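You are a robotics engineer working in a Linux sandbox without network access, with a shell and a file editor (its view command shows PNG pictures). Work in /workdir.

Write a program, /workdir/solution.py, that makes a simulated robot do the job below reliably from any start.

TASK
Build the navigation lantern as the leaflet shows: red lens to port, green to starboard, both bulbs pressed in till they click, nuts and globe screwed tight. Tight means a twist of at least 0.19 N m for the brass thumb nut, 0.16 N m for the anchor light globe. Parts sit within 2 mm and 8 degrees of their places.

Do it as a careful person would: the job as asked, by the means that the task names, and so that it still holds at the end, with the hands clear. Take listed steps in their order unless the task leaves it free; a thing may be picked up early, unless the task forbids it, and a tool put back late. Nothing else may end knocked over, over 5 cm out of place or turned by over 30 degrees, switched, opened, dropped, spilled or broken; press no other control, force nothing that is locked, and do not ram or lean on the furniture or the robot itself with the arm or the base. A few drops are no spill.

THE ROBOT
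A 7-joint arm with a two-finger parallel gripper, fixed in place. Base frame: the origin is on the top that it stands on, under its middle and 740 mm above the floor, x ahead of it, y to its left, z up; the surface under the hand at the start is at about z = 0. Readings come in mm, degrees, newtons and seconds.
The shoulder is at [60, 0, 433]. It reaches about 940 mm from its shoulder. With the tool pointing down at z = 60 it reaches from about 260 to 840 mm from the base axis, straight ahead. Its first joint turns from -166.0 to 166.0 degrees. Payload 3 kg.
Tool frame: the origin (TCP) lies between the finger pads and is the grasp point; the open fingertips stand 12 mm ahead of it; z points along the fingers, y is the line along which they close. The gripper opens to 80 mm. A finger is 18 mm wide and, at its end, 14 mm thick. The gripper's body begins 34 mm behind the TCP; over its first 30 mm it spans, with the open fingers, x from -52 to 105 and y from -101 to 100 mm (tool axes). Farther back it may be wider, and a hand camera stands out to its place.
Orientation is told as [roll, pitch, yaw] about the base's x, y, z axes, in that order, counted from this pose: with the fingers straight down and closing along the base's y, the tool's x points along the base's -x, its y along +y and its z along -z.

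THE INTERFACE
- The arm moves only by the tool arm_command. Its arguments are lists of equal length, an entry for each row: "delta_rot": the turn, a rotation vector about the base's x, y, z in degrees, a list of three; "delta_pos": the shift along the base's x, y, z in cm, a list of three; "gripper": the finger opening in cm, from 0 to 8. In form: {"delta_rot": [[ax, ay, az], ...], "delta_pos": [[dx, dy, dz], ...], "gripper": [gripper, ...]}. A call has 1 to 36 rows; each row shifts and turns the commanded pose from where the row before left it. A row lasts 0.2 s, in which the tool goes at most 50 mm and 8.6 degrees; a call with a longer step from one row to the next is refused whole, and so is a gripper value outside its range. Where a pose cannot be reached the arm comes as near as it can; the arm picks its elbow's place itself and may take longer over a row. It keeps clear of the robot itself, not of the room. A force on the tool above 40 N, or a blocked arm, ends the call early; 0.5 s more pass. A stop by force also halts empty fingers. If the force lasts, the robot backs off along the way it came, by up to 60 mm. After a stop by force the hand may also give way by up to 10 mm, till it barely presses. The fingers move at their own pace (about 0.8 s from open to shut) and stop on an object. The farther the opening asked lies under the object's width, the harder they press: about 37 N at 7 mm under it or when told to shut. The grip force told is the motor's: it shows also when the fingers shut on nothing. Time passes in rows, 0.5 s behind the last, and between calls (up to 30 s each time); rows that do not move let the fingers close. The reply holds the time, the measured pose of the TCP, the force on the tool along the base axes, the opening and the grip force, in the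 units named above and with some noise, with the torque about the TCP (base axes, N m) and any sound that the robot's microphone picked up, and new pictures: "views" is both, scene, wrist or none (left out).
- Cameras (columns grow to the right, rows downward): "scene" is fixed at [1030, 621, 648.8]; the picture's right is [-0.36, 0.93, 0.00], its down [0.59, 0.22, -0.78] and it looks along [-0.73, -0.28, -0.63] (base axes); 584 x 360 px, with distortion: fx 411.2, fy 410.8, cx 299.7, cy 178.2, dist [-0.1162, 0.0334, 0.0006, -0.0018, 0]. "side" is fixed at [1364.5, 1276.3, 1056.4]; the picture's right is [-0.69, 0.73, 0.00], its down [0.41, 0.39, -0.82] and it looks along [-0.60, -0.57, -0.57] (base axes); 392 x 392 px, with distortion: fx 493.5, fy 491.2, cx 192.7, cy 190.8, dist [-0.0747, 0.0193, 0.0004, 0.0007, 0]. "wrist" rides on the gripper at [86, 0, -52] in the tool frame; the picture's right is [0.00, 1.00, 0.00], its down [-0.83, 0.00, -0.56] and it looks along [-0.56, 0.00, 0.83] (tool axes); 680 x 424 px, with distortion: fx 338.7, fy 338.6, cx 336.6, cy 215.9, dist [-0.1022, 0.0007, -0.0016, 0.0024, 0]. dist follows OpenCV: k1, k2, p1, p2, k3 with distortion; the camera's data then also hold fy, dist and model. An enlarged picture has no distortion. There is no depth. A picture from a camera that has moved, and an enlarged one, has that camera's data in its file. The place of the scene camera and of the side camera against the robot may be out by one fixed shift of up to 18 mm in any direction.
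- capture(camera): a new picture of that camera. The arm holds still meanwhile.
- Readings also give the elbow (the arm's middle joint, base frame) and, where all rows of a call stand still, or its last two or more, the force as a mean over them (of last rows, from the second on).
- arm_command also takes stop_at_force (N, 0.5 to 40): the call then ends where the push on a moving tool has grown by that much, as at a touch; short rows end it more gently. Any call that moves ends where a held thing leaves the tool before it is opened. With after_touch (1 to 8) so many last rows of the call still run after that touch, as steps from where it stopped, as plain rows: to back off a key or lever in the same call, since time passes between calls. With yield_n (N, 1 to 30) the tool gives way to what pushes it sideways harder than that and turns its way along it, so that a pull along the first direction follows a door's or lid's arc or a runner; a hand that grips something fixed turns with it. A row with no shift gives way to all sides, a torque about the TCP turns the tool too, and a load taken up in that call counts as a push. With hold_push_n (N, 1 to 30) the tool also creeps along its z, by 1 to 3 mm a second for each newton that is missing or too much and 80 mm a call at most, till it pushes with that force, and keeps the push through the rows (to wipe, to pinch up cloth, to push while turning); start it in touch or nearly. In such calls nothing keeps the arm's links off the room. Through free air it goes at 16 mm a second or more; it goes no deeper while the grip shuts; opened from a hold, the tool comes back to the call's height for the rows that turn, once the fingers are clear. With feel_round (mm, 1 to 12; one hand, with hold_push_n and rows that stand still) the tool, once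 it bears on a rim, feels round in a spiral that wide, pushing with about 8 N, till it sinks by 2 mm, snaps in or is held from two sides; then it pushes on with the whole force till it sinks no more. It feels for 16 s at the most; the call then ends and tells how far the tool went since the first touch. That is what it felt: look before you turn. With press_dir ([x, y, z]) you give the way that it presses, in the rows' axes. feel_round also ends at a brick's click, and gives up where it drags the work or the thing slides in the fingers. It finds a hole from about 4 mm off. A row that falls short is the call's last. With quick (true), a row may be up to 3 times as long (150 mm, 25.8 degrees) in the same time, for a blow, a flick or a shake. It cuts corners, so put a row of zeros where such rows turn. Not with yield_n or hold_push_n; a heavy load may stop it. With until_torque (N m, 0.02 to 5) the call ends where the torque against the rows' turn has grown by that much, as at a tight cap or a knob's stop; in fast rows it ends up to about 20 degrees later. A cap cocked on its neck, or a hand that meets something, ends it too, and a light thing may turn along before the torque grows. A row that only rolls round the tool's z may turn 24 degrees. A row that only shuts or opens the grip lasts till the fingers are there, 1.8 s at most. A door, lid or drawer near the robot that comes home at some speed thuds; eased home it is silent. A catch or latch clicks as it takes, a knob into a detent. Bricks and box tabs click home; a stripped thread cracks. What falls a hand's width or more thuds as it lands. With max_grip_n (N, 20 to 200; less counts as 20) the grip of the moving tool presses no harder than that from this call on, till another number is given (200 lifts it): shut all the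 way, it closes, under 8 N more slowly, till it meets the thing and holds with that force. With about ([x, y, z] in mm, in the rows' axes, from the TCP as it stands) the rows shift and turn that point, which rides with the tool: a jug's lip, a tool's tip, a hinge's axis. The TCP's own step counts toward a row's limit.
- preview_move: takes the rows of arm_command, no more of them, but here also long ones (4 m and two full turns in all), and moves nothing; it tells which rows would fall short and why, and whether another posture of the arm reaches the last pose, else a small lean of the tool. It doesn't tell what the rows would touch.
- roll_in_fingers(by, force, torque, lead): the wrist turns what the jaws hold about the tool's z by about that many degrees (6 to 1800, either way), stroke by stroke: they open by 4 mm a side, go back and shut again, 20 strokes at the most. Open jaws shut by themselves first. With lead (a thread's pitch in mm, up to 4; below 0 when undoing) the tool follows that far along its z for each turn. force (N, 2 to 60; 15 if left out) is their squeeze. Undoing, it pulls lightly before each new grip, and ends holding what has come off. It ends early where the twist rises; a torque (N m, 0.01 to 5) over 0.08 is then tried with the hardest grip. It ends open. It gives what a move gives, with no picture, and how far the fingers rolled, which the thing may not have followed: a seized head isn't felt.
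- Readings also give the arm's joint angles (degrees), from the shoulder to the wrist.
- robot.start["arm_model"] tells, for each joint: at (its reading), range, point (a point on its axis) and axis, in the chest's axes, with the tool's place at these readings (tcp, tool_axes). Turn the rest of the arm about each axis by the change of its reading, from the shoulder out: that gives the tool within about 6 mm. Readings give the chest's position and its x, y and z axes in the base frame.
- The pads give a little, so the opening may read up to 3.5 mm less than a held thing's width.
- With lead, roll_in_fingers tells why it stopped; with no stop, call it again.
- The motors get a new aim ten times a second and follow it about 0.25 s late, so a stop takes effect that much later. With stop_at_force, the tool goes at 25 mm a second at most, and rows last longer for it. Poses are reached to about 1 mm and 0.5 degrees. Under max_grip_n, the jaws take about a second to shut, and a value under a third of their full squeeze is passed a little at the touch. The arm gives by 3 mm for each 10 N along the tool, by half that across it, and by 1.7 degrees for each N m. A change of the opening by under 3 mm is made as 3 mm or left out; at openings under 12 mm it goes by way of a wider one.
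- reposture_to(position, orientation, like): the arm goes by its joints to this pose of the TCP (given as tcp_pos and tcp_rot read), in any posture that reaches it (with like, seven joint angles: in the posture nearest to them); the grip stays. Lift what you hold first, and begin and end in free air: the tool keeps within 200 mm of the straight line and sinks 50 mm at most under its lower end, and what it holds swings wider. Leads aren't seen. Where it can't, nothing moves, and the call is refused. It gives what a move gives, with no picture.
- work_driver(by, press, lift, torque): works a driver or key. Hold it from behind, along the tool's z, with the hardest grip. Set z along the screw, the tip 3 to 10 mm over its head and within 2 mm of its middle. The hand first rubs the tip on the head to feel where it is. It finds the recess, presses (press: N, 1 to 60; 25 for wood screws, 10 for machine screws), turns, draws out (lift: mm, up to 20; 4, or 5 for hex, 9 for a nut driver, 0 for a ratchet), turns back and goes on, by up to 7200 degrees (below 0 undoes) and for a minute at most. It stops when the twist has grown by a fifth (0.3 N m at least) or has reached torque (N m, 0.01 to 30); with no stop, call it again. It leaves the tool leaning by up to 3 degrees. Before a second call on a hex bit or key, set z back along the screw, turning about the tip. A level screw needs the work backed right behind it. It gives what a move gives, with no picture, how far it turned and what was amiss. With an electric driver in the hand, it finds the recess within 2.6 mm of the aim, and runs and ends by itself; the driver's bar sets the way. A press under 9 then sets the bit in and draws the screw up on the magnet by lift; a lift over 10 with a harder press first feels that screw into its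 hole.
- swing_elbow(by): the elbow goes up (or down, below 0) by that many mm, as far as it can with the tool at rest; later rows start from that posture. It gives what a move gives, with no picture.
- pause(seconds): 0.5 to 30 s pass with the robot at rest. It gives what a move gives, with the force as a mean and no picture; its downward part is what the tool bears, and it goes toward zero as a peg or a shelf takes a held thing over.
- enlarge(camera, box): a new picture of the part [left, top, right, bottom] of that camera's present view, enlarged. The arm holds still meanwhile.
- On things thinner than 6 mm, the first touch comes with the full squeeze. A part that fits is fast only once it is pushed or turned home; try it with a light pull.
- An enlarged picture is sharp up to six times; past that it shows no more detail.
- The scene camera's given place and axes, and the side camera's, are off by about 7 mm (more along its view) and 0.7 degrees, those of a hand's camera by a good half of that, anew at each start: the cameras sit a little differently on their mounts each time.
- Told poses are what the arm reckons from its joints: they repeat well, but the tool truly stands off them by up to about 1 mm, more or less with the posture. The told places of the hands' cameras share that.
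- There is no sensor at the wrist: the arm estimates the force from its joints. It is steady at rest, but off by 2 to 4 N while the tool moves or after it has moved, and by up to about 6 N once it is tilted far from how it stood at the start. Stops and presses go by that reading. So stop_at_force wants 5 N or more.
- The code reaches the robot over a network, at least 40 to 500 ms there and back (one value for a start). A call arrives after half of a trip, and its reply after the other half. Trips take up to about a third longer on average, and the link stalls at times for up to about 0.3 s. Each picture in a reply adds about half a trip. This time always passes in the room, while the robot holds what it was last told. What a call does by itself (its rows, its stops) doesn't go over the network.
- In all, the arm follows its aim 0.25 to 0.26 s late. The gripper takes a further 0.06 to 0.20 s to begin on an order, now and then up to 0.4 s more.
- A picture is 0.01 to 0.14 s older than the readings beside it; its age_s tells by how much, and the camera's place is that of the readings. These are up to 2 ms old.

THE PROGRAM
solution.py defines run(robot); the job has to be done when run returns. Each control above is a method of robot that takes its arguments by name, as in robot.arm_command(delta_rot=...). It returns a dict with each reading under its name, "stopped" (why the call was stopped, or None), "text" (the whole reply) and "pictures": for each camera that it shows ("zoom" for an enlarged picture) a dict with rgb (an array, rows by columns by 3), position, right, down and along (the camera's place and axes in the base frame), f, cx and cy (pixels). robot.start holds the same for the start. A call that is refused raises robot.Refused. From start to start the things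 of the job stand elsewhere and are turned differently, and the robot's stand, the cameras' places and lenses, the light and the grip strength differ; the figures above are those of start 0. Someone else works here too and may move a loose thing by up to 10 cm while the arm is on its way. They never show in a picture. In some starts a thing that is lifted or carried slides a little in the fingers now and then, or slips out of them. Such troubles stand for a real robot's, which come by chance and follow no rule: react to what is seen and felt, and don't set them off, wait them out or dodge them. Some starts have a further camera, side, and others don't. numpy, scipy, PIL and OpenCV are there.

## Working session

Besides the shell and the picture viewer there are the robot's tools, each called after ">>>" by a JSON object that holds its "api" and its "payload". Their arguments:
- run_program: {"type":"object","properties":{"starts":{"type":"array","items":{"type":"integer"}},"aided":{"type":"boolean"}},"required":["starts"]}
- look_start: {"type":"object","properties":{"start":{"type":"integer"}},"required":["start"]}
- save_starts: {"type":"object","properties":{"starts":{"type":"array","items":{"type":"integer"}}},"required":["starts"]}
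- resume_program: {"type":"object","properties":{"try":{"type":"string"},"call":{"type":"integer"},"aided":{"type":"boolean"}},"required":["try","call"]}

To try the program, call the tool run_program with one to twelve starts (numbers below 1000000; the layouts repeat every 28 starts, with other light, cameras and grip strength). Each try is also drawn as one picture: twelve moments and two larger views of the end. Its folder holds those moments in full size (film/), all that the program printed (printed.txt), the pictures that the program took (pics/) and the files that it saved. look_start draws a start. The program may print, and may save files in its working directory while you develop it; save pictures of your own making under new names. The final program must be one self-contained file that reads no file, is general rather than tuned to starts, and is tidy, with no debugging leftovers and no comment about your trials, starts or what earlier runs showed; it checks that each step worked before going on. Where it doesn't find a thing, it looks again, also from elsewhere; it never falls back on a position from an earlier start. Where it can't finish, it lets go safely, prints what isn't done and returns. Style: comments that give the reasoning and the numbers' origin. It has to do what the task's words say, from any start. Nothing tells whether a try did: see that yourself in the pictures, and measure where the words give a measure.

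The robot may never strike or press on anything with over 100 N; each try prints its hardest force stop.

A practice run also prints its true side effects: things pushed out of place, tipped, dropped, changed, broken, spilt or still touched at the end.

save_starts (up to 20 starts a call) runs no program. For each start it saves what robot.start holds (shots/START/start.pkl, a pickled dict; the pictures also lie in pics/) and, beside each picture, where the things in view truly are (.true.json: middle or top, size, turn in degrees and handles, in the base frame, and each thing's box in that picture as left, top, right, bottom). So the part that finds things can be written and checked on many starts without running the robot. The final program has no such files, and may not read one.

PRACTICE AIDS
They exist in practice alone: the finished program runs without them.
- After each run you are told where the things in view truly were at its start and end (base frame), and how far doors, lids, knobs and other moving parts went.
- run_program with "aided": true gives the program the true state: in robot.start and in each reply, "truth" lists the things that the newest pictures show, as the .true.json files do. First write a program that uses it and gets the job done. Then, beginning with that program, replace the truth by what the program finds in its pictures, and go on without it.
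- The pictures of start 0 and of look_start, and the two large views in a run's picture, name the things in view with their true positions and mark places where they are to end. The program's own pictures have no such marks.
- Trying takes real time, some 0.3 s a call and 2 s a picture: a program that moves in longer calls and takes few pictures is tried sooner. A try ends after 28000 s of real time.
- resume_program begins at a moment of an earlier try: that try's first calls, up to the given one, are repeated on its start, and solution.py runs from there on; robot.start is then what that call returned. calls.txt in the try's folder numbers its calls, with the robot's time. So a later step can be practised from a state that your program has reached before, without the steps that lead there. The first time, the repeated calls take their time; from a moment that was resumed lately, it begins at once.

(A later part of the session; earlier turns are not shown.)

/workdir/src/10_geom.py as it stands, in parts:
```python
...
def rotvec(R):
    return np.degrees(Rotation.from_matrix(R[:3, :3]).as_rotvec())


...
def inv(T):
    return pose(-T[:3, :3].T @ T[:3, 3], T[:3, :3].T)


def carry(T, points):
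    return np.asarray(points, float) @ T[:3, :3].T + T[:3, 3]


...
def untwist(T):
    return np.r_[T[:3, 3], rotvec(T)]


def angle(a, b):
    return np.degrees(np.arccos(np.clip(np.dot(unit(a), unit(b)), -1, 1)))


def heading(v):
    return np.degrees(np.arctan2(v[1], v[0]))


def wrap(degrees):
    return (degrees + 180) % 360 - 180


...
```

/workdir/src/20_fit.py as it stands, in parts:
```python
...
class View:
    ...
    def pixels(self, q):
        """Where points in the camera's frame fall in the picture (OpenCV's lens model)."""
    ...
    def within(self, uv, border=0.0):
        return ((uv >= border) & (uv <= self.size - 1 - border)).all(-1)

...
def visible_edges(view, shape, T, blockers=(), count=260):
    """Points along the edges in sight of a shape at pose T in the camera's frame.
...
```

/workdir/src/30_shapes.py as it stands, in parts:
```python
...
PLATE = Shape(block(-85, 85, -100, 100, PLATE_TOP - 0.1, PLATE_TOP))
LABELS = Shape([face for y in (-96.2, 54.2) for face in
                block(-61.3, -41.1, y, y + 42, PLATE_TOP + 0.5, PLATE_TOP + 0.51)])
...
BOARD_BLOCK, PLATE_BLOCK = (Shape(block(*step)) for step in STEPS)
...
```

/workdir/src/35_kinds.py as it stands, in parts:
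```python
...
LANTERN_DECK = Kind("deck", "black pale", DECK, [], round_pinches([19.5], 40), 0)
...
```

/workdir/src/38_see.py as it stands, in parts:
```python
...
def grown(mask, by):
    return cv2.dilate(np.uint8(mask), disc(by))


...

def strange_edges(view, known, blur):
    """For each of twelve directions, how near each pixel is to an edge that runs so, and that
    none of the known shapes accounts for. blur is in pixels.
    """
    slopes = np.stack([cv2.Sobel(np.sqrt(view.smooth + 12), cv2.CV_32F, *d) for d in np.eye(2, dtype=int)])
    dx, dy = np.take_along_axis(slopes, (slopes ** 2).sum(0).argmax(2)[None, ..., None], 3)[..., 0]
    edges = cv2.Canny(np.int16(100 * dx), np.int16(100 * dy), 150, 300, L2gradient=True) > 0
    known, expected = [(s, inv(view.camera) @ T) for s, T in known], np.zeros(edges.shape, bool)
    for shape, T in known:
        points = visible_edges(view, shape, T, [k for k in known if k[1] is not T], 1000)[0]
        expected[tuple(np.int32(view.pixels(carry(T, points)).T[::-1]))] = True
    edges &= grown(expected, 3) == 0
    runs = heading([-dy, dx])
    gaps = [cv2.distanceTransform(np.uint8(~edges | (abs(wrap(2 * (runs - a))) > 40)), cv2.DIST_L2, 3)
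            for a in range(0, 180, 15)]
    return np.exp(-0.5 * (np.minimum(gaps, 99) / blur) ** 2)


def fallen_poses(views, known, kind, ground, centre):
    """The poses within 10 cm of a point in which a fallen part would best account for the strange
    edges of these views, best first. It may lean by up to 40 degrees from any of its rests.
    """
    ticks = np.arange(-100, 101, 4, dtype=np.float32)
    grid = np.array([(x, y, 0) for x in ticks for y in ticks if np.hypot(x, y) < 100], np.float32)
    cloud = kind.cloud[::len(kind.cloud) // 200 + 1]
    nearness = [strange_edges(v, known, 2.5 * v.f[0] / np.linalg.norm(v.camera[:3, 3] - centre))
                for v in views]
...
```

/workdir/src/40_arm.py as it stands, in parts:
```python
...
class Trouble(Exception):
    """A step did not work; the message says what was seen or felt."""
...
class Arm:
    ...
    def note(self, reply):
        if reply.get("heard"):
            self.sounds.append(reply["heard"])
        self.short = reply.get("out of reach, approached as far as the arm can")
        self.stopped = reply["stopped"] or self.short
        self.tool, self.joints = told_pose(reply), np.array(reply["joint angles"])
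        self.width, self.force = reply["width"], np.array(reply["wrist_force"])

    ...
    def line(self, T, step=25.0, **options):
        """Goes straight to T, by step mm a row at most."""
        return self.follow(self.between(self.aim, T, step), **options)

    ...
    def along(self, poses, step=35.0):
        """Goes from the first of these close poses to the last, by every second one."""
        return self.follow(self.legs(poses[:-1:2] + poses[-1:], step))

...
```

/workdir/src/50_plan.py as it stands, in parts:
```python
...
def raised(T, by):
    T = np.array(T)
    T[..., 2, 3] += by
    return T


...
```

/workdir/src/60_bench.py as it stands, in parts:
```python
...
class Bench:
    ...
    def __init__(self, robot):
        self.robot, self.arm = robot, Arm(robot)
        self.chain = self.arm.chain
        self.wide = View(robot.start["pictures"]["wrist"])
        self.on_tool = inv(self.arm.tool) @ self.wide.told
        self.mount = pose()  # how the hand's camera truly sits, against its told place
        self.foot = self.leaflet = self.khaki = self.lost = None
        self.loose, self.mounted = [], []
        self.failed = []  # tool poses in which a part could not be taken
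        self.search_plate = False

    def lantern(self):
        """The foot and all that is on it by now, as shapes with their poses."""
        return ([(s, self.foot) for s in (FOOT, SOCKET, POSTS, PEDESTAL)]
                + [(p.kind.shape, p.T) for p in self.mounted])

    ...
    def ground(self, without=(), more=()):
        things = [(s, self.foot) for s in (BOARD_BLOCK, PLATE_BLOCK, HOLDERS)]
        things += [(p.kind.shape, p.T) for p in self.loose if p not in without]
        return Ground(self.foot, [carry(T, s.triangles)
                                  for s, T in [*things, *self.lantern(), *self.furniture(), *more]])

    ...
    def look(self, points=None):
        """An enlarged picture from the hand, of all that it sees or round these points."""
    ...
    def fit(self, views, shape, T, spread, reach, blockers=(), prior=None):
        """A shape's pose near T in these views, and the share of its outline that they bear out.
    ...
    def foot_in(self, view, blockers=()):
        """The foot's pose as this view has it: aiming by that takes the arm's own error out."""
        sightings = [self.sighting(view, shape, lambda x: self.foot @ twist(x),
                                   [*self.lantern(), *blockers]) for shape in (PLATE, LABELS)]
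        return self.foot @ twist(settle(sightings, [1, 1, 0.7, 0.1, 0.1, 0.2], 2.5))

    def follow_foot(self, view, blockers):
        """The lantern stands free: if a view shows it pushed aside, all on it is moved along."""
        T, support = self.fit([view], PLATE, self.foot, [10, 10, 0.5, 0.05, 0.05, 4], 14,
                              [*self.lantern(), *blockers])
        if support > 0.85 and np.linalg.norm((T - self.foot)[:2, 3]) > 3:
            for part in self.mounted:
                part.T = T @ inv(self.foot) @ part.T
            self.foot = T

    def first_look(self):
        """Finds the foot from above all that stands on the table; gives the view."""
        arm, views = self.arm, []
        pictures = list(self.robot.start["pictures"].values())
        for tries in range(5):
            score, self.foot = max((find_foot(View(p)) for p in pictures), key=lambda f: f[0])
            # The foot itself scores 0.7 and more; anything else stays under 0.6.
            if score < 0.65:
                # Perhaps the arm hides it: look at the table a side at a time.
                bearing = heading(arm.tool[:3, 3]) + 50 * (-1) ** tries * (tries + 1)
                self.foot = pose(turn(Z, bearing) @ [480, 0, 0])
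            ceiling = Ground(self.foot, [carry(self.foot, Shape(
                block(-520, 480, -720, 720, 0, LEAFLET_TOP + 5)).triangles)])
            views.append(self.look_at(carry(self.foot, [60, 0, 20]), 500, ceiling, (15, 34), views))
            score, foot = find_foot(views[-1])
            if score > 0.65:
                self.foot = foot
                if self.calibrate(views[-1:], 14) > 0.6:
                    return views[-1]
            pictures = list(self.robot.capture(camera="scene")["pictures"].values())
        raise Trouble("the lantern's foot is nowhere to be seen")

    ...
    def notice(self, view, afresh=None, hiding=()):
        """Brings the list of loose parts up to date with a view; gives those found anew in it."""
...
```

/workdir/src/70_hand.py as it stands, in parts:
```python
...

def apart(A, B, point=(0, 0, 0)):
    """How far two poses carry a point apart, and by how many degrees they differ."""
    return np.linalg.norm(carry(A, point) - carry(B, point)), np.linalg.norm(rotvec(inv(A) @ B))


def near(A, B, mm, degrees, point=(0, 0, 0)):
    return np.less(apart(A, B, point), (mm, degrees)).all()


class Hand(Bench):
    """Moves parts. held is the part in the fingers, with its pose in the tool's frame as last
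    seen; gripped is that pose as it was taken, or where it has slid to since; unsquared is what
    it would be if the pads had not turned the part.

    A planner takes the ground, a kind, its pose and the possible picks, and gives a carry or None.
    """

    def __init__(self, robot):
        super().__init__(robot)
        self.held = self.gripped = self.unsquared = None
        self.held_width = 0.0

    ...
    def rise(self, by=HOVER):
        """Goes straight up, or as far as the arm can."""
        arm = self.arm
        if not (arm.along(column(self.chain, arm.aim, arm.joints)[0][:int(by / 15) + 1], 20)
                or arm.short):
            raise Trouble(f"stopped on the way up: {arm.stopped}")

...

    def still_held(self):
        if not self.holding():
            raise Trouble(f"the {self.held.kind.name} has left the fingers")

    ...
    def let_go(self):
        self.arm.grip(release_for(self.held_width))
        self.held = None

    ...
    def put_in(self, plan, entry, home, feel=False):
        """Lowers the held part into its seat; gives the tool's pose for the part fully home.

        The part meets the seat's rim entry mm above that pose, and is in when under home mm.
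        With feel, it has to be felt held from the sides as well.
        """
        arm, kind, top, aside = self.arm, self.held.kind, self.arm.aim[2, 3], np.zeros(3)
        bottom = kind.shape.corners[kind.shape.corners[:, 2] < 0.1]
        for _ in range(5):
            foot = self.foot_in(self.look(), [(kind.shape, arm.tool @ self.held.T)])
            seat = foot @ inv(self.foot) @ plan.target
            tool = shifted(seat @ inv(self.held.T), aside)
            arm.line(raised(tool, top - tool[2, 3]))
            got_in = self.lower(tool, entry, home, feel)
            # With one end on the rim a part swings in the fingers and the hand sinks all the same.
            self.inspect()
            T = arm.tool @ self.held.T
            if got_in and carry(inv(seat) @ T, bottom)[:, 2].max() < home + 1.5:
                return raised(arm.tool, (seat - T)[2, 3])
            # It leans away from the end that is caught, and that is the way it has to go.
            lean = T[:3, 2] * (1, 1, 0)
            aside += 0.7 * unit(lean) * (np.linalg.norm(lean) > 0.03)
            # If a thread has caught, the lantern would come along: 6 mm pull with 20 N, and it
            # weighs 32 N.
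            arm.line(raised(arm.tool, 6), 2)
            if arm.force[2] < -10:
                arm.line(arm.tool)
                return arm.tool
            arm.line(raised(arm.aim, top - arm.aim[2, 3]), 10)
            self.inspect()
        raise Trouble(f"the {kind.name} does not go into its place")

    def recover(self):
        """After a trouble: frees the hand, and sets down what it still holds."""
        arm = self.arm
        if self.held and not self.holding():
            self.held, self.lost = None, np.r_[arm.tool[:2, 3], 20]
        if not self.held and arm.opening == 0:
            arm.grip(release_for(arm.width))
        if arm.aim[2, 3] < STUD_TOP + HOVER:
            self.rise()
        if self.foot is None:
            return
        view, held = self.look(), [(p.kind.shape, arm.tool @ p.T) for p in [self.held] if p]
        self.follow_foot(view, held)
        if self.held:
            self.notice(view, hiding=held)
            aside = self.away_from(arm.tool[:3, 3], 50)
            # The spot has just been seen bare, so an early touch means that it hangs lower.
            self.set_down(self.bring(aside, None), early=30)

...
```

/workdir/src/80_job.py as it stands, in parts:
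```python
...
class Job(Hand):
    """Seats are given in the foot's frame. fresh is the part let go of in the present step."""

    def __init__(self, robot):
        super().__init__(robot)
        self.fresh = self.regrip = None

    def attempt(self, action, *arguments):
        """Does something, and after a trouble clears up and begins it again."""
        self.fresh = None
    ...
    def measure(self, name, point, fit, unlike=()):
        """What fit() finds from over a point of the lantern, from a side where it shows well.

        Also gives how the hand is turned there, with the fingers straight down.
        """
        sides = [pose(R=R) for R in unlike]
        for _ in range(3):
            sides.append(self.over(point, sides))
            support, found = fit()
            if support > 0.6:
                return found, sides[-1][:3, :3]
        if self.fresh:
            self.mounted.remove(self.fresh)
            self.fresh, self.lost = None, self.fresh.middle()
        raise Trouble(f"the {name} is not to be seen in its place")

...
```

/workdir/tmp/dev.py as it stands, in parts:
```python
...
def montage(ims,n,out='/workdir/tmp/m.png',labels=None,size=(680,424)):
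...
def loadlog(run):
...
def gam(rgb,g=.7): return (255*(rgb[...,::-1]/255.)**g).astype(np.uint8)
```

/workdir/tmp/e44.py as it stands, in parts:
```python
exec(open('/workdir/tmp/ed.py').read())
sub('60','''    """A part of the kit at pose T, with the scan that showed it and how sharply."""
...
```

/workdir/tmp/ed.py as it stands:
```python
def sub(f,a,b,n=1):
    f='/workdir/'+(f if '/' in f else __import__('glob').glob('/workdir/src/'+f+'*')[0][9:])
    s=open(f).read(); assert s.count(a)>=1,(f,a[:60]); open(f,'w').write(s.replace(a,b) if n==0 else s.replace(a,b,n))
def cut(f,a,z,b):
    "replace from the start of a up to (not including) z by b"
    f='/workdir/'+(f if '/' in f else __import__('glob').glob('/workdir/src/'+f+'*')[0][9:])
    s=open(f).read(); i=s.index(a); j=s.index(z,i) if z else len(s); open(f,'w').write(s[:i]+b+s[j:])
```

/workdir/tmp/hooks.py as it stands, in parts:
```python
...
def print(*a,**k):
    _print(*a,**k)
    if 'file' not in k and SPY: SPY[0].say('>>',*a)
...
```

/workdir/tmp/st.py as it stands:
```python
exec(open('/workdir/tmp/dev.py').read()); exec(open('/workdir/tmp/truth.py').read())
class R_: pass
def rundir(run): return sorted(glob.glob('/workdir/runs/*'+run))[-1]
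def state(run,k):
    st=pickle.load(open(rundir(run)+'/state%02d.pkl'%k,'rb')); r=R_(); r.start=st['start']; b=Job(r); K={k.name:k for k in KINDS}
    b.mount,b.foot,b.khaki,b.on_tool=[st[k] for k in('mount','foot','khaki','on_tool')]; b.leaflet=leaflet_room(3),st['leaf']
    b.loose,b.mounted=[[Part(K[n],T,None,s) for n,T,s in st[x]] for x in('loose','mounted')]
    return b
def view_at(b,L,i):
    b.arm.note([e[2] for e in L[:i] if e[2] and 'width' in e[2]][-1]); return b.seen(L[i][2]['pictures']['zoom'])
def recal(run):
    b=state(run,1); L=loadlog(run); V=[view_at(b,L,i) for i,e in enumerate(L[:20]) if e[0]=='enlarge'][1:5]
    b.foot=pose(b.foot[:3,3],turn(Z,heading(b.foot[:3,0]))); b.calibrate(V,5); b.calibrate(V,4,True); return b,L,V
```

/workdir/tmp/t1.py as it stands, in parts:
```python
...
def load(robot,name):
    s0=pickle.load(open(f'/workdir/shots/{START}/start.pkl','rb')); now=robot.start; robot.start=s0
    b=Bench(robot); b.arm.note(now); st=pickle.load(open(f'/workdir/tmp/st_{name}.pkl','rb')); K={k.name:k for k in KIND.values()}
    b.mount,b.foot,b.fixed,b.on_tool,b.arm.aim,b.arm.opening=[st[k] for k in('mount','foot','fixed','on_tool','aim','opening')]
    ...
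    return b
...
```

```bash
cd /workdir; cat > tmp/e45.py <<'E'
exec(open('/workdir/tmp/ed.py').read())
cut('60','    def follow_foot(','    def first_look(','''    def foot_has_moved(self, blockers=()):
        """Looks from over the lantern whether it has been pushed aside, and if so takes note."""
        T, support = self.fit([self.look()], PLATE, self.foot, [10, 10, 0.5, 0.05, 0.05, 4], 14,
                              [*self.lantern(), *blockers])
        if support < 0.85 or near(T, self.foot, 3, 2):
            return False
        for part in self.mounted:
            part.T = T @ inv(self.foot) @ part.T
        self.foot = T
        return True

''')
cut('70','def apart(','class Hand','')
sub('10','def angle(a, b):','''def apart(A, B, point=(0, 0, 0)):
    """How far two poses carry a point apart, and by how many degrees they differ."""
    return np.linalg.norm(carry(A, point) - carry(B, point)), np.linalg.norm(rotvec(inv(A) @ B))


def near(A, B, mm, degrees, point=(0, 0, 0)):
    return np.less(apart(A, B, point), (mm, degrees)).all()


def angle(a, b):''')
sub('70','''        if self.foot is None:
            return
        view, held = self.look(), [(p.kind.shape, arm.tool @ p.T) for p in [self.held] if p]
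        self.follow_foot(view, held)
        if self.held:
            self.notice(view, hiding=held)
''','''        if self.held:
            self.notice(self.look(), hiding=self.load())
''')
sub('70','''    def still_held(self):''','''    def load(self):
        """The held part as something that hides what lies behind it."""
        return [(self.held.kind.shape, self.arm.tool @ self.held.T)]

    def is_fast(self):
        """Pulls lightly at the held part: True if it has caught on a thread.

        6 mm pull with 20 N; at 32 N the whole lantern would come along.
        """
        self.arm.line(raised(self.arm.tool, 6), 2)
        fast = self.arm.force[2] < -10
        if fast:
            self.arm.line(self.arm.tool)
        return fast

    def still_held(self):''')
cut('70','''            # If a thread has caught, the lantern''','''            arm.line(raised(arm.aim, top - arm.aim[2, 3]), 10)''','''            if self.is_fast():
                return arm.tool
''')
sub('70','self.foot_in(self.look(), [(kind.shape, arm.tool @ self.held.T)])','self.foot_in(self.look(), self.load())')
sub('70','''        raise Trouble(f"the {kind.name} does not go into its place")''','''        self.foot_has_moved(self.load())
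        raise Trouble(f"the {kind.name} does not go into its place")''')
sub('70','''        self.lost = None
        self.rise()
        return plan
''','''        self.lost = None
        if part.perched and self.is_fast():
            self.let_go()
            self.mounted.append(part)
            self.fresh = part
            raise Trouble(f"the {part.kind.name} is on its thread already")
        self.rise()
        return plan
''')
sub('70','self.held = self.gripped = self.unsquared = None','self.held = self.gripped = self.unsquared = self.fresh = None')
sub('70','''    it would be if the pads had not turned the part.
''','''    it would be if the pads had not turned the part. fresh is the part that has been left on the
    lantern in the present step.
''')
sub('80','''    """Seats are given in the foot's frame. fresh is the part let go of in the present step."""''','''    """Seats are given in the foot's frame. regrip is the carry that takes the fresh part again."""''')
sub('80','self.fresh = self.regrip = None','self.regrip = None')
sub('80','''        if self.fresh:
            self.mounted.remove(self.fresh)
            self.fresh, self.lost''','''        if not self.foot_has_moved() and self.fresh:
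            self.mounted.remove(self.fresh)
            self.fresh, self.lost''')
E
python tmp/e45.py
cat > tmp/q26.py <<'E'
exec(open('/workdir/tmp/st.py').read())
b=state('036_start86',7); L=loadlog('036_start86'); b.loose=[p for p in b.loose if p.kind is not LANTERN_DECK]
c=carry(b.foot,[0,0,70]); V=[]
for i in range(473,620):
    if L[i][0]=='enlarge':
        v=view_at(b,L,i); q=carry(inv(v.camera),c)
        if v.within(v.pixels(q),60) and q[2]<330: V.append((i,v)); print(i,q.round(),v.f)
views=[v for i,v in V[:3]]; kind=LANTERN_DECK
others=[(p.kind.shape,p.T) for p in b.loose+b.mounted]; known=[*b.lantern(),*others,(PLATE_BLOCK,b.foot),(LABELS,b.foot)]
t=time.time(); P=fallen_poses(views,known,kind,b.ground(),c); print(len(P),time.time()-t)
for T in P[:12]:
    U,s=b.fit(views,kind.shape,T,[5,5,5,12,12,12],6,known); print(untwist(inv(b.foot)@T).round(),untwist(inv(b.foot)@U).round(1),round(s,2))
print(time.time()-t)
montage([np.dstack([np.uint8(255*strange_edges(v,known,1).max(0))]*3) for v in views]+[gam(v.rgb) for v in views],3,size=(560,350))
E
python tmp/q26.py
```

```text
475 [ 14.  25. 277.] [248.3 248.3]
478 [ -5.   2. 268.] [248.3 248.3]
490 [-69.  28. 279.] [248.3 248.3]
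496 [ -7. -80. 216.] [248.3 248.3]
499 [125.  18. 281.] [248.3 248.3]
502 [ 19.  81. 295.] [248.3 248.3]
505 [-141.  -79.  207.] [248.3 248.3]
508 [ 70.  15. 151.] [321.6 321.6]
514 [-57. -12. 132.] [431.2 431.2]
517 [-57. -13. 262.] [248.3 248.3]
520 [ 71.  30. 290.] [248.3 248.3]
523 [ 17.  73. 212.] [364.4 364.4]
529 [106.  52. 294.] [248.3 248.3]
532 [-170.   29.  202.] [248.3 248.3]
541 [ 56.  59. 180.] [430.1 430.1]
544 [-43.  70. 188.] [430.3 430.3]
547 [ 55. -33. 138.] [439.2 439.2]
550 [ 70.  15. 280.] [248.3 248.3]
553 [  9.  81. 326.] [248.3 248.3]
568 [ 61.  -2. 259.] [248.3 248.3]
571 [-61.  58. 298.] [248.3 248.3]
595 [-57. -12. 132.] [432.1 432.1]
598 [-57. -12. 132.] [431.3 431.3]
604 [ 56.  59. 180.] [429.4 429.4]
608 [ 57.  59. 180.] [432.1 432.1]
611 [-44.  70. 188.] [433.6 433.6]
614 [ 55. -33. 138.] [439.5 439.5]
617 [ 70.  15. 280.] [248.3 248.3]
408 14.49732494354248
[ 42.  37.  93. -31.  31. -86.] [ 42.8  36.3  92.5 -32.   31.3 -84.6] 0.45
[ 52. -66.  87.  -7.  39. -14.] [ 52.  -68.1  87.9  -9.3  37.5 -17.5] 0.43
[38. 56. 96. 31. 31. 86.] [36.1 55.4 97.5 30.4 33.1 81. ] 0.46
[56. 66. 82.  7. 39. 15.] [55.9 67.5 79.9  8.3 40.5 22.1] 0.49
[47. 20. 92. 17. 38. 58.] [48.1 19.3 92.1 15.9 39.2 55.9] 0.45
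[  53.   30.   90.  -28.   36. -100.] [ 53.4  30.3  87.6 -27.7  37.4 -96.6] 0.45
[ 69.  62.  70.  44.  20. 114.] [ 66.3  62.4  73.5  48.4  19.4 119.3] 0.45
[  49.  -21.   97.  -56.   10. -156.] [  49.3  -22.6   96.   -53.7   11.2 -155.6] 0.46
[  27.   39.  110.  -43.   26. -128.] [  28.7   38.2  110.6  -45.9   26.  -130.1] 0.51
[ 61.  42.  76.  56.  11. 156.] [ 62.8  41.9  78.2  58.    6.4 153.7] 0.48
[54. 23. 87. 21. 35. 43.] [56.  23.1 85.2 22.9 33.8 44.5] 0.44
[  52.  -73.   90.  -53.    3. -142.] [  55.5  -71.4   87.4  -51.9    4.6 -138.7] 0.35
17.52468228340149
```

View /workdir/tmp/m.png

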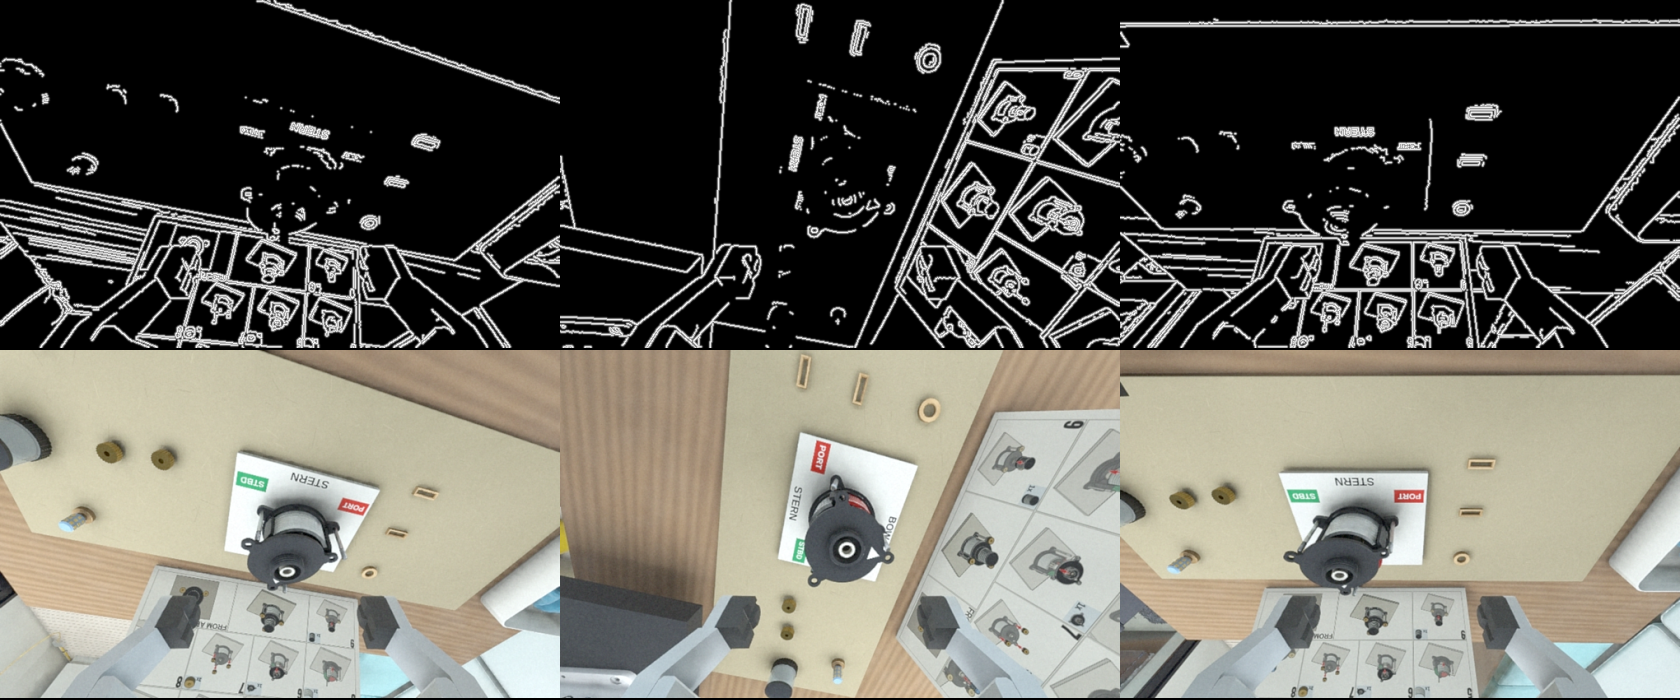

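```bash
cd /workdir; cat tmp/truth.py | head -40; cat build.py; python - <<'E'
import json,glob
f=sorted(glob.glob('/workdir/shots/*/pics/*wrist*.true.json'))[0]
print(json.dumps(json.load(open(f)))[:900])
E
```

```text
import json, glob
KIND={'large lantern bulb':LARGE_BULB,'small lantern bulb':SMALL_BULB,'red side lens':RED_LENS,'green side lens':GREEN_LENS,'white stern lens':STERN_LENS,'light screen':LIGHT_SCREEN,'lantern deck':LANTERN_DECK,'brass thumb nut':THUMB_NUT,'anchor light globe':ANCHOR_GLOBE}
def truth_of(n):
    out=[]
    for f in sorted(glob.glob(f'/workdir/shots/{n%28}/pics/*.true.json')):
        for t in json.load(open(f))['things']:
            if not any(o['name']==t['name'] and o['centre']==t['centre'] for o in out): out.append(t)
    return out
def true_pose(t):
    k=KIND[t['name']]; x,y,z=t['centre']; lv=9 if t['foot_top_z'][0]>4 else 0
    if t['tilt']>60:
        if 'bulb' in t['name']: return k.resting(1,x,y,9,t['yaw']-90)
        return k.resting(1,x,y,lv,t['yaw'])
    return k.resting(0,x,y,lv,t['yaw']+(90 if 'deck' in t['name'] else 0))
def true_world(things):
    f=[t for t in things if t['name']=='lantern foot']
    if f: foot=pose([*f[0]['centre'][:2],0],turn(Z,f[0]['yaw']+90))
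    else: f=[t for t in things if t['name']=='lantern deck']; foot=pose([*f[0]['centre'][:2],0],turn(Z,f[0]['yaw']+90))@pose([-49,200,0])
    l=[t for t in things if t['name']=='lantern leaflet']
    true_world.leaf=pose([*l[0]['centre'][:2],0],turn(Z,l[0]['yaw']+90))@pose([-96.5,0,0]) if l else foot@pose([172,0,0])
    return foot,[(KIND[t['name']],true_pose(t)) for t in things if t['name'] in KIND]
def statics(foot):
    return [carry(foot,f.triangles) for f in (BOARD_BLOCK,PLATE_BLOCK,FOOT,SOCKET,POSTS,PEDESTAL,HOLDERS,BASKET)]+[STAND.triangles,carry(true_world.leaf,leaflet_room(2).triangles)]
def seats_for(kind,foot,i=0):
    spin=lambda T:[T@pose(R=turn(Z,a)) for a in range(0,360,15)]
    S={LARGE_BULB:spin(pose([0,0,FLOOR])),SMALL_BULB:spin(pose([0,0,DECK_TOP])),LIGHT_SCREEN:[SLOTS[1+i%2]],RED_LENS:[pose([0,0,FLOOR],turn(Z,SECTOR/2))],GREEN_LENS:[pose([0,0,FLOOR],turn(Z,-SECTOR/2))],STERN_LENS:[pose([0,0,FLOOR],turn(Z,180))],LANTERN_DECK:[pose([0,0,DECK_SEAT])],THUMB_NUT:spin(shifted(STUDS[i%3],[0,0,DECK_TOP])),ANCHOR_GLOBE:spin(pose([0,0,DECK_TOP]))}[kind]
    return foot@np.array(S)
ORDER=[LARGE_BULB,LIGHT_SCREEN,LIGHT_SCREEN,RED_LENS,GREEN_LENS,STERN_LENS,LANTERN_DECK,THUMB_NUT,THUMB_NUT,THUMB_NUT,SMALL_BULB,ANCHOR_GLOBE]
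import sys,glob
# python build.py -> final; python build.py "dev_run(robot, stop=3)" -> dev build
main=sys.argv[1] if len(sys.argv)>1 else None
files=sorted(glob.glob('/workdir/src/[0-9]*.py'))
if main: files+=['/workdir/src/dev_log.py','/workdir/tmp/hooks.py']+sys.argv[2:]
text='\n\n\n'.join(open(f).read().strip('\n') for f in files)+'\n'
if main: text+='def run(robot):\n    '+main+'\n'
open('/workdir/solution.py','w').write(text); compile(text,'solution.py','exec')
print(len(text.split('\n')),'lines')
{"time_s": 0.0, "things": [{"name": "light screen", "centre": [323.0, 419.0, 32.0], "size": [27.0, 16.0, 46.0], "yaw": 44.0, "tilt": 0, "foot_top_z": [9.0, 55.0], "box": [300, 198, 327, 242]}, {"name": "light screen", "centre": [545.0, 281.0, 32.0], "size": [27.0, 16.0, 46.0], "yaw": -17.0, "tilt": 0, "foot_top_z": [9.0, 55.0], "box": [215, 323, 234, 361]}, {"name": "red side lens", "centre": [690.0, 367.0, 32.0], "size": [15.0, 58.0, 45.0], "yaw": 104.0, "tilt": 0, "foot_top_z": [9.0, 54.0], "box": [282, 372, 301, 412]}, {"name": "white stern lens", "centre": [700.0, 300.0, 32.0], "size": [21.0, 68.0, 45.0], "yaw": -71.0, "tilt": 0, "foot_top_z": [9.0, 54.0], "box": [245, 371, 271, 414]}, {"name": "green side lens", "centre": [501.0, 441.0, 32.0], "size": [15.0, 58.0, 45.0], "yaw": -69.0, "tilt": 0, "foot_top_z": [9.0, 54.0], "box": [328, 298, 348, 348]}, {"name": "lantern deck", "centr
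```

```bash
cd /workdir; cat > tmp/e46.py <<'E'
exec(open('/workdir/tmp/ed.py').read())
cut('38','def strange_edges(','def fallen_poses(','''def strange_edges(view, known, blur):
    """For each of twelve directions, how well each pixel lies on an edge that runs so. Edges of
    the known shapes count less, and so do those amid print or ribs. blur is in pixels.
    """
    root = np.sqrt(view.smooth + 12)
    slopes = np.stack([cv2.Sobel(root, cv2.CV_32F, *d) for d in ((1, 0), (0, 1))])
    dx, dy = np.take_along_axis(slopes, (slopes ** 2).sum(0).argmax(2)[None, ..., None], 3)[..., 0]
    edges = cv2.Canny(np.int16(100 * dx), np.int16(100 * dy), 150, 300, L2gradient=True) > 0
    known, expected = [(s, inv(view.camera) @ T) for s, T in known], np.zeros(edges.shape, bool)
    for shape, T in known:
        points = visible_edges(view, shape, T, [k for k in known if k[1] is not T], 1000)[0]
        expected[tuple(np.int32(view.pixels(carry(T, points)).T[::-1]))] = True
    strange, runs, maps = grown(expected, 2) == 0, heading([-dy, dx]), []
    for direction in range(0, 180, 15):
        such = edges & (abs(wrap(2 * (runs - direction))) < 40)
        gaps = [cv2.distanceTransform(np.uint8(~m), cv2.DIST_L2, 3) for m in (such, such & strange)]
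        on_edge = np.exp(-0.5 * (np.minimum(gaps, 99) / blur) ** 2).mean(0)
        maps.append(on_edge - cv2.GaussianBlur(on_edge, (0, 0), 3 * blur))
    return np.array(maps)


''')
E
python tmp/e46.py; sed -i 's/views=\[v for i,v in V\[:3\]\]/views=[view_at(b,L,i) for i in eval(sys.argv[1])]/; s/; print(i,q.round(),v.f)//; s/255\*strange_edges(v,known,1).max(0)/255*strange_edges(v,known,4).max(0).clip(0,1)/' tmp/q26.py; python tmp/q26.py 475,478,490 | head -7; python tmp/q26.py 541,544,547 | head -7
```

```text
408 14.73631739616394
[  4.  -8. 107.  -0.   0.   0.] [  4.6  -8.8 105.6  -2.    2.3  -0.3] 0.69
[  7.  -8. 104.   0.   0. 150.] [  7.  -10.2 102.4  -1.3   2.2 149.3] 0.56
[  11.  -12.   91.   -0.   -0. -150.] [   7.7  -11.    97.6  -10.7   -7.5 -152. ] 0.72
[   6.   -8.  103.   -0.    0. -105.] [   7.7  -10.4  101.8   -2.4   -4.7 -105.5] 0.63
[  8.  -7. 104.  -0.   0. -90.] [  7.1 -10.1 101.   -4.   -0.2 -93.9] 0.53
[   4.   -9.  103.   -0.   -0. -120.] [   6.1  -10.6  101.8   -5.5   -2.2 -121.1] 0.65
408 13.482564926147461
[ -2.  94. 142. -19. -47. 128.] [ -2.3  94.  142.3 -19.3 -46.7 128.4] 0.0
[ -5. 101. 147.  32. -23.   0.] [ -4.8 101.5 147.2  32.4 -23.5   0.2] 0.0
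[ 16. -71. 121. -43.  15. 100.] [ 16.6 -71.4 122.2 -41.4  15.2 102.6] 0.33
[-66. -86.  86. -38. -16.  43.] [-66.3 -86.9  86.4 -33.5 -16.4  44.4] 0.04
[ -17.   90.  134.   47.   10. -114.] [ -17.3   89.8  133.5   46.9   10.1 -114.1] 0.0
[ 22.  77. 145.  -1. -46. 100.] [ 23.   77.  145.8  -3.2 -38.  101.7] 0.1
```

View /workdir/tmp/m.png

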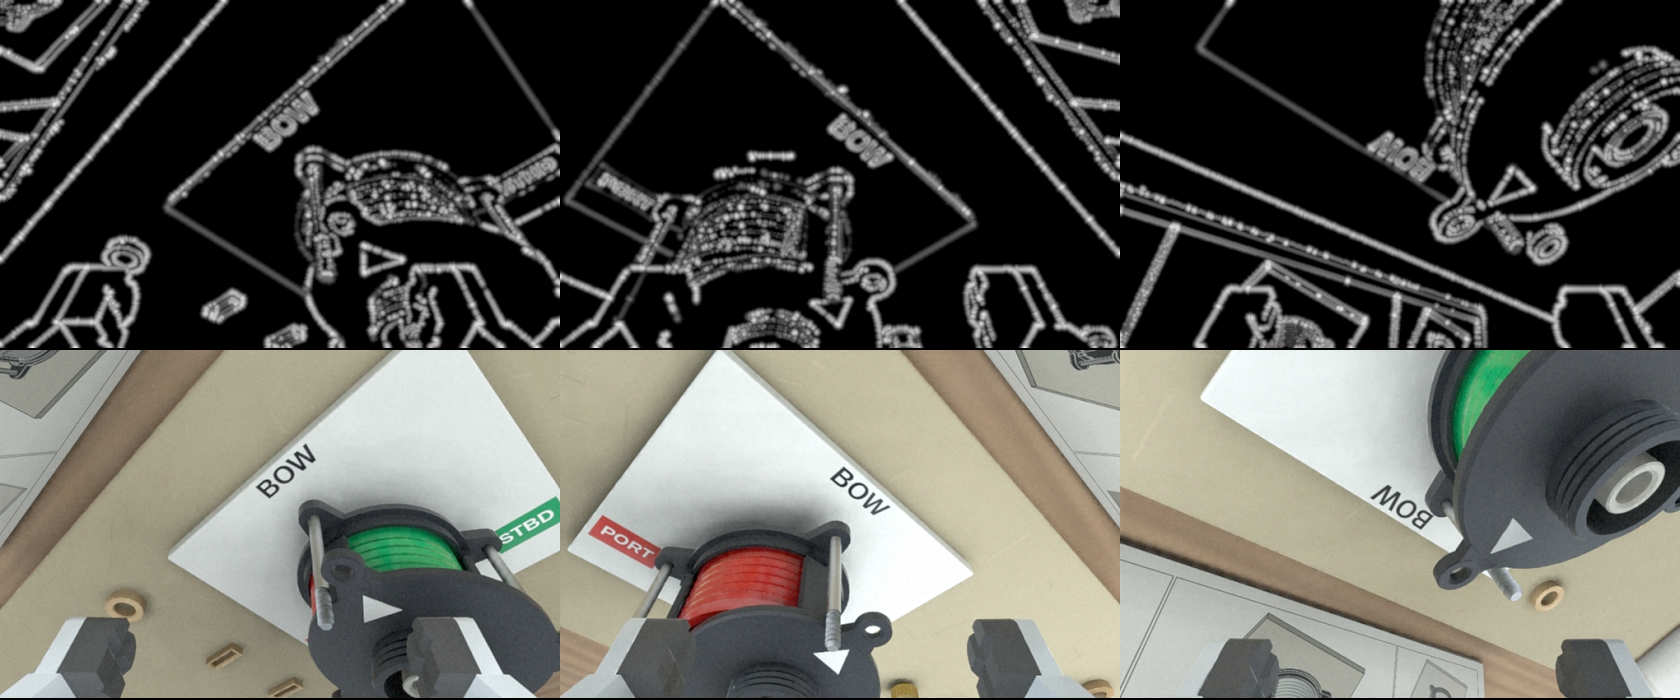

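```bash
cd /workdir && ls && wc -l src/*.py && cat build.py && cat tmp/drop.py && cat tmp/hooks.py
```

```text
build.py
pics
runs
shots
solution.py
src
src_bak10
src_bak11
src_bak12
src_bak6
src_bak7
src_bak8
src_bak9
start0
tmp
trc
   161 src/10_geom.py
   207 src/20_fit.py
   105 src/30_shapes.py
   111 src/35_kinds.py
   284 src/38_see.py
   156 src/40_arm.py
   393 src/50_plan.py
   416 src/60_bench.py
   362 src/70_hand.py
   270 src/80_job.py
     8 src/90_run.py
    31 src/dev_log.py
  2504 total
import sys,glob
# python build.py -> final; python build.py "dev_run(robot, stop=3)" -> dev build
main=sys.argv[1] if len(sys.argv)>1 else None
files=sorted(glob.glob('/workdir/src/[0-9]*.py'))
if main: files+=['/workdir/src/dev_log.py','/workdir/tmp/hooks.py']+sys.argv[2:]
text='\n\n\n'.join(open(f).read().strip('\n') for f in files)+'\n'
if main: text+='def run(robot):\n    '+main+'\n'
open('/workdir/solution.py','w').write(text); compile(text,'solution.py','exec')
print(len(text.split('\n')),'lines')
# practice only: lets go of a carried part at a random place on its way, once a step at most
DROP=dict(rng=None,done=set(),p=0.3,job=None)
@_wrap(Hand,'bring')
def _(old,b,planner,plan):
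    if DROP['rng'] is None: DROP['rng']=np.random.default_rng(int(b.foot[0,3]*1e4)%99991)
    key=len(b.mounted); armed=key not in DROP['done'] and plan is not None and plan.final
    if armed: DROP['done'].add(key)
    DROP['job']=b if armed and DROP['rng'].random()<DROP['p'] else None
    try: return old(b,planner,plan)
    finally: DROP['job']=None
@_wrap(Arm,'jump')
def _(old,arm,T,q,splits=3):
    b,DROP['job']=DROP['job'],None
    if b is None: return old(arm,T,q,splits)
    f=DROP['rng'].uniform(0.05,0.8); mid=arm.joints+f*(q-arm.joints)
    old(arm,arm.chain.forward(mid[None])[2][0],mid)
    arm.grip(min(80,arm.width+14)); arm.robot.pause(seconds=0.5); arm.grip(0)
    print('DROPPED',b.held.kind.name,_f(carry(inv(b.foot),arm.tool[:3,3]).round()))
    arm.stopped='test drop'; return False
# dev hooks: logging, overlays, state save/restore
import os
def _overlay(view,items,gam=0.6):
    im=(255*(view.rgb/255.)**gam).astype(np.uint8)[...,::-1].copy()
    for shape,T in items:
        Tc=inv(view.camera)@T
        try: P,al,rim=visible_edges(view,shape,Tc,count=250)
        except Exception: continue
        for (u,v),r in zip(view.pixels(carry(Tc,P)),rim): im[int(round(v)),int(round(u))]=(0,0,255) if r else (255,255,0)
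    return im
def _snap(b,name,items): cv2.imwrite('o%04d_%s.jpg'%(b.robot.n,name.replace(' ','_')),_overlay(b.last,items),[1,92])
def _wrap(cls,name):
    def deco(f):
        old=getattr(cls,name); setattr(cls,name,lambda self,*a,**k: f(old,self,*a,**k))
    return deco
def _f(v): return str(np.round(v,1).tolist()).replace(' ','')
@_wrap(Bench,'look')
def _(old,b,*a,**k): b.last=old(b,*a,**k); return b.last
@_wrap(Bench,'notice')
def _(old,b,view,*a,**k):
    t=time.process_time(); was=list(b.loose); r=old(b,view,*a,**k); last,b.last=b.last,view
    b.robot.say('notice %.1fs'%(time.process_time()-t),['%s r%d %s s%.1f'%(p.kind.name,p.kind.rest_of(p.T),_f(p.middle()),p.sharp) for p in r],'gone',[p.kind.name for p in was if p not in b.loose])
    _snap(b,'notice%d'%(id(view)%997),[(p.kind.shape,p.T) for p in b.loose]); b.last=last; return r
@_wrap(Bench,'foot_in')
def _(old,b,view,*a):
    F=old(b,view,*a); b.robot.say('foot',np.round(untwist(inv(b.foot)@F),2)); return F
@_wrap(Hand,'plan')
def _(old,b,part,*a):
    t=time.process_time(); c=old(b,part,*a)
    b.robot.say('plan %.1fs'%(time.process_time()-t),part.kind.name,c and 'cost %.1f final %s w%.0f o%.0f T%d tilt %.0f>%.0f to %s r%d'%(c.cost,c.final,c.width,c.opening,c.touch,angle((part.T@c.reach)[:3,2],-Z),angle(c.put[:3,2],-Z),_f(c.target[:3,3]),part.kind.rest_of(c.target))); return c
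@_wrap(Hand,'replan')
def _(old,b,*a):
    c=old(b,*a); b.robot.say('REPLAN',c.final,_f(c.target[:3,3])); return c
@_wrap(Hand,'inspect')
def _(old,b):
    T=b.gripped; FITS.clear(); s=old(b); b.robot.say('inhand',b.held.kind.name,FITS[0],np.round(untwist(b.held.T@inv(T)),1),'w',b.arm.width,'' if T is b.gripped else 'SLID')
    _snap(b,'hand',[(b.held.kind.shape,b.last.tool@b.held.T)]); return s
@_wrap(Hand,'lower')
def _(old,b,tool,*a):
    n=b.robot.n; r=old(b,tool,*a); F=b.arm.tool[:3,:3]; b.robot.say('lower',b.held.kind.name,r,'off',_f(F.T@(b.arm.tool-tool)[:3,3]*(1,1,-1)),'calls',b.robot.n-n); return r
@_wrap(Hand,'put_in')
def _(old,b,*a,**k):
    n=b.robot.n; T=old(b,*a,**k); b.robot.say('put_in',b.held.kind.name,'height %.1f'%(b.arm.tool-T)[2,3],'calls',b.robot.n-n); return T
@_wrap(Job,'measure')
def _(old,b,name,point,fit,*a):
    def f():
        s,r=fit()
        if name=='nut': b.robot.say('gap %.2f sup %.2f'%(r[0],s)); _snap(b,'gap',[(NUT,pose(r[1]+(r[0]-17)*Z))])
        else:
            p=b.fresh; b.robot.say('sits',name,'%.2f'%s,np.round(np.r_[carry(inv(p.T)@r,p.kind.shape.middle)-p.kind.shape.middle,rotvec(inv(p.T)@r)],1)); _snap(b,'sits',[(p.kind.shape,r)])
        return s,r
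    return old(b,name,point,f,*a)
FITS=[]; _settle=settle
def settle(S,*a,**k):
    x=_settle(S,*a,**k); FITS.append('%.2f/%d'%(S[0].support,S[0].rim.sum())); del FITS[40:]; return x
_ribs=ribs_at_ends
def ribs_at_ends(view,T,hiding):
    r=_ribs(view,T,hiding)
    if SPY: SPY[0].say('RIBS',_f(r),'up %.1f'%T[2,2]); pickle.dump((view,T,hiding),open('ribs%04d.pkl'%SPY[0].n,'wb')) if 0 else np.savez('ribs%04d.npz'%SPY[0].n,T=T,camera=view.camera,rgb=view.rgb,f=view.f,centre=view.centre)
    return r
_print=print
def print(*a,**k):
    _print(*a,**k)
    if 'file' not in k and SPY: SPY[0].say('>>',*a)
SPY=[]
def save_state(b,k):
    pk=lambda L:[(p.kind.name,p.T,p.sharp) for p in L]
    st=dict(mount=b.mount,foot=b.foot,leaf=b.leaflet[1],khaki=b.khaki,on_tool=b.on_tool,aim=b.arm.aim,opening=b.arm.opening,loose=pk(b.loose),mounted=pk(b.mounted),call=b.robot.n,k=k,start=b.robot.start0)
    pickle.dump(st,open('state%02d.pkl'%k,'wb')); b.robot.say('STATE',k,'call',b.robot.n)
def load_state(robot,path):
    st=pickle.load(open(path,'rb')); now=robot.start; robot.start=robot.start0=st['start']; b=Job(robot); b.arm.note(now); robot.n=st['call']; K={k.name:k for k in KINDS}
    b.mount,b.foot,b.khaki,b.on_tool,b.arm.aim,b.arm.opening=[st[k] for k in('mount','foot','khaki','on_tool','aim','opening')]; b.leaflet=leaflet_room(3),st['leaf']
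    b.loose,b.mounted=[[Part(K[n],T,None,s) for n,T,s in st[x]] for x in('loose','mounted')]
    return b,st['k']
def dev_run(robot,stop=99,resume=None,skip=(),then=None):
    robot=Spy(robot); SPY.append(robot); robot.start0=dict(robot.start,pictures={'wrist':robot.start['pictures']['wrist']}) if not resume else None; t0=time.time()
    job,k=load_state(robot,resume) if resume else (Job(robot),0)
    steps=list(job.steps())
    while k<min(stop,len(steps)):
        if k not in skip:
            if not job.attempt(*steps[k][1:]): print('NOT DONE',k,steps[k][0]); break
            robot.say('DONE',k,steps[k][0],'t%.0f real %.0f'%(robot.t,time.time()-t0))
        k+=1; save_state(job,k)
    else: print('reached',k,'t%.0f real %.0f calls %d'%(robot.t,time.time()-t0,robot.n))
    if then: then(job)
    job.attempt(job.withdraw)
```

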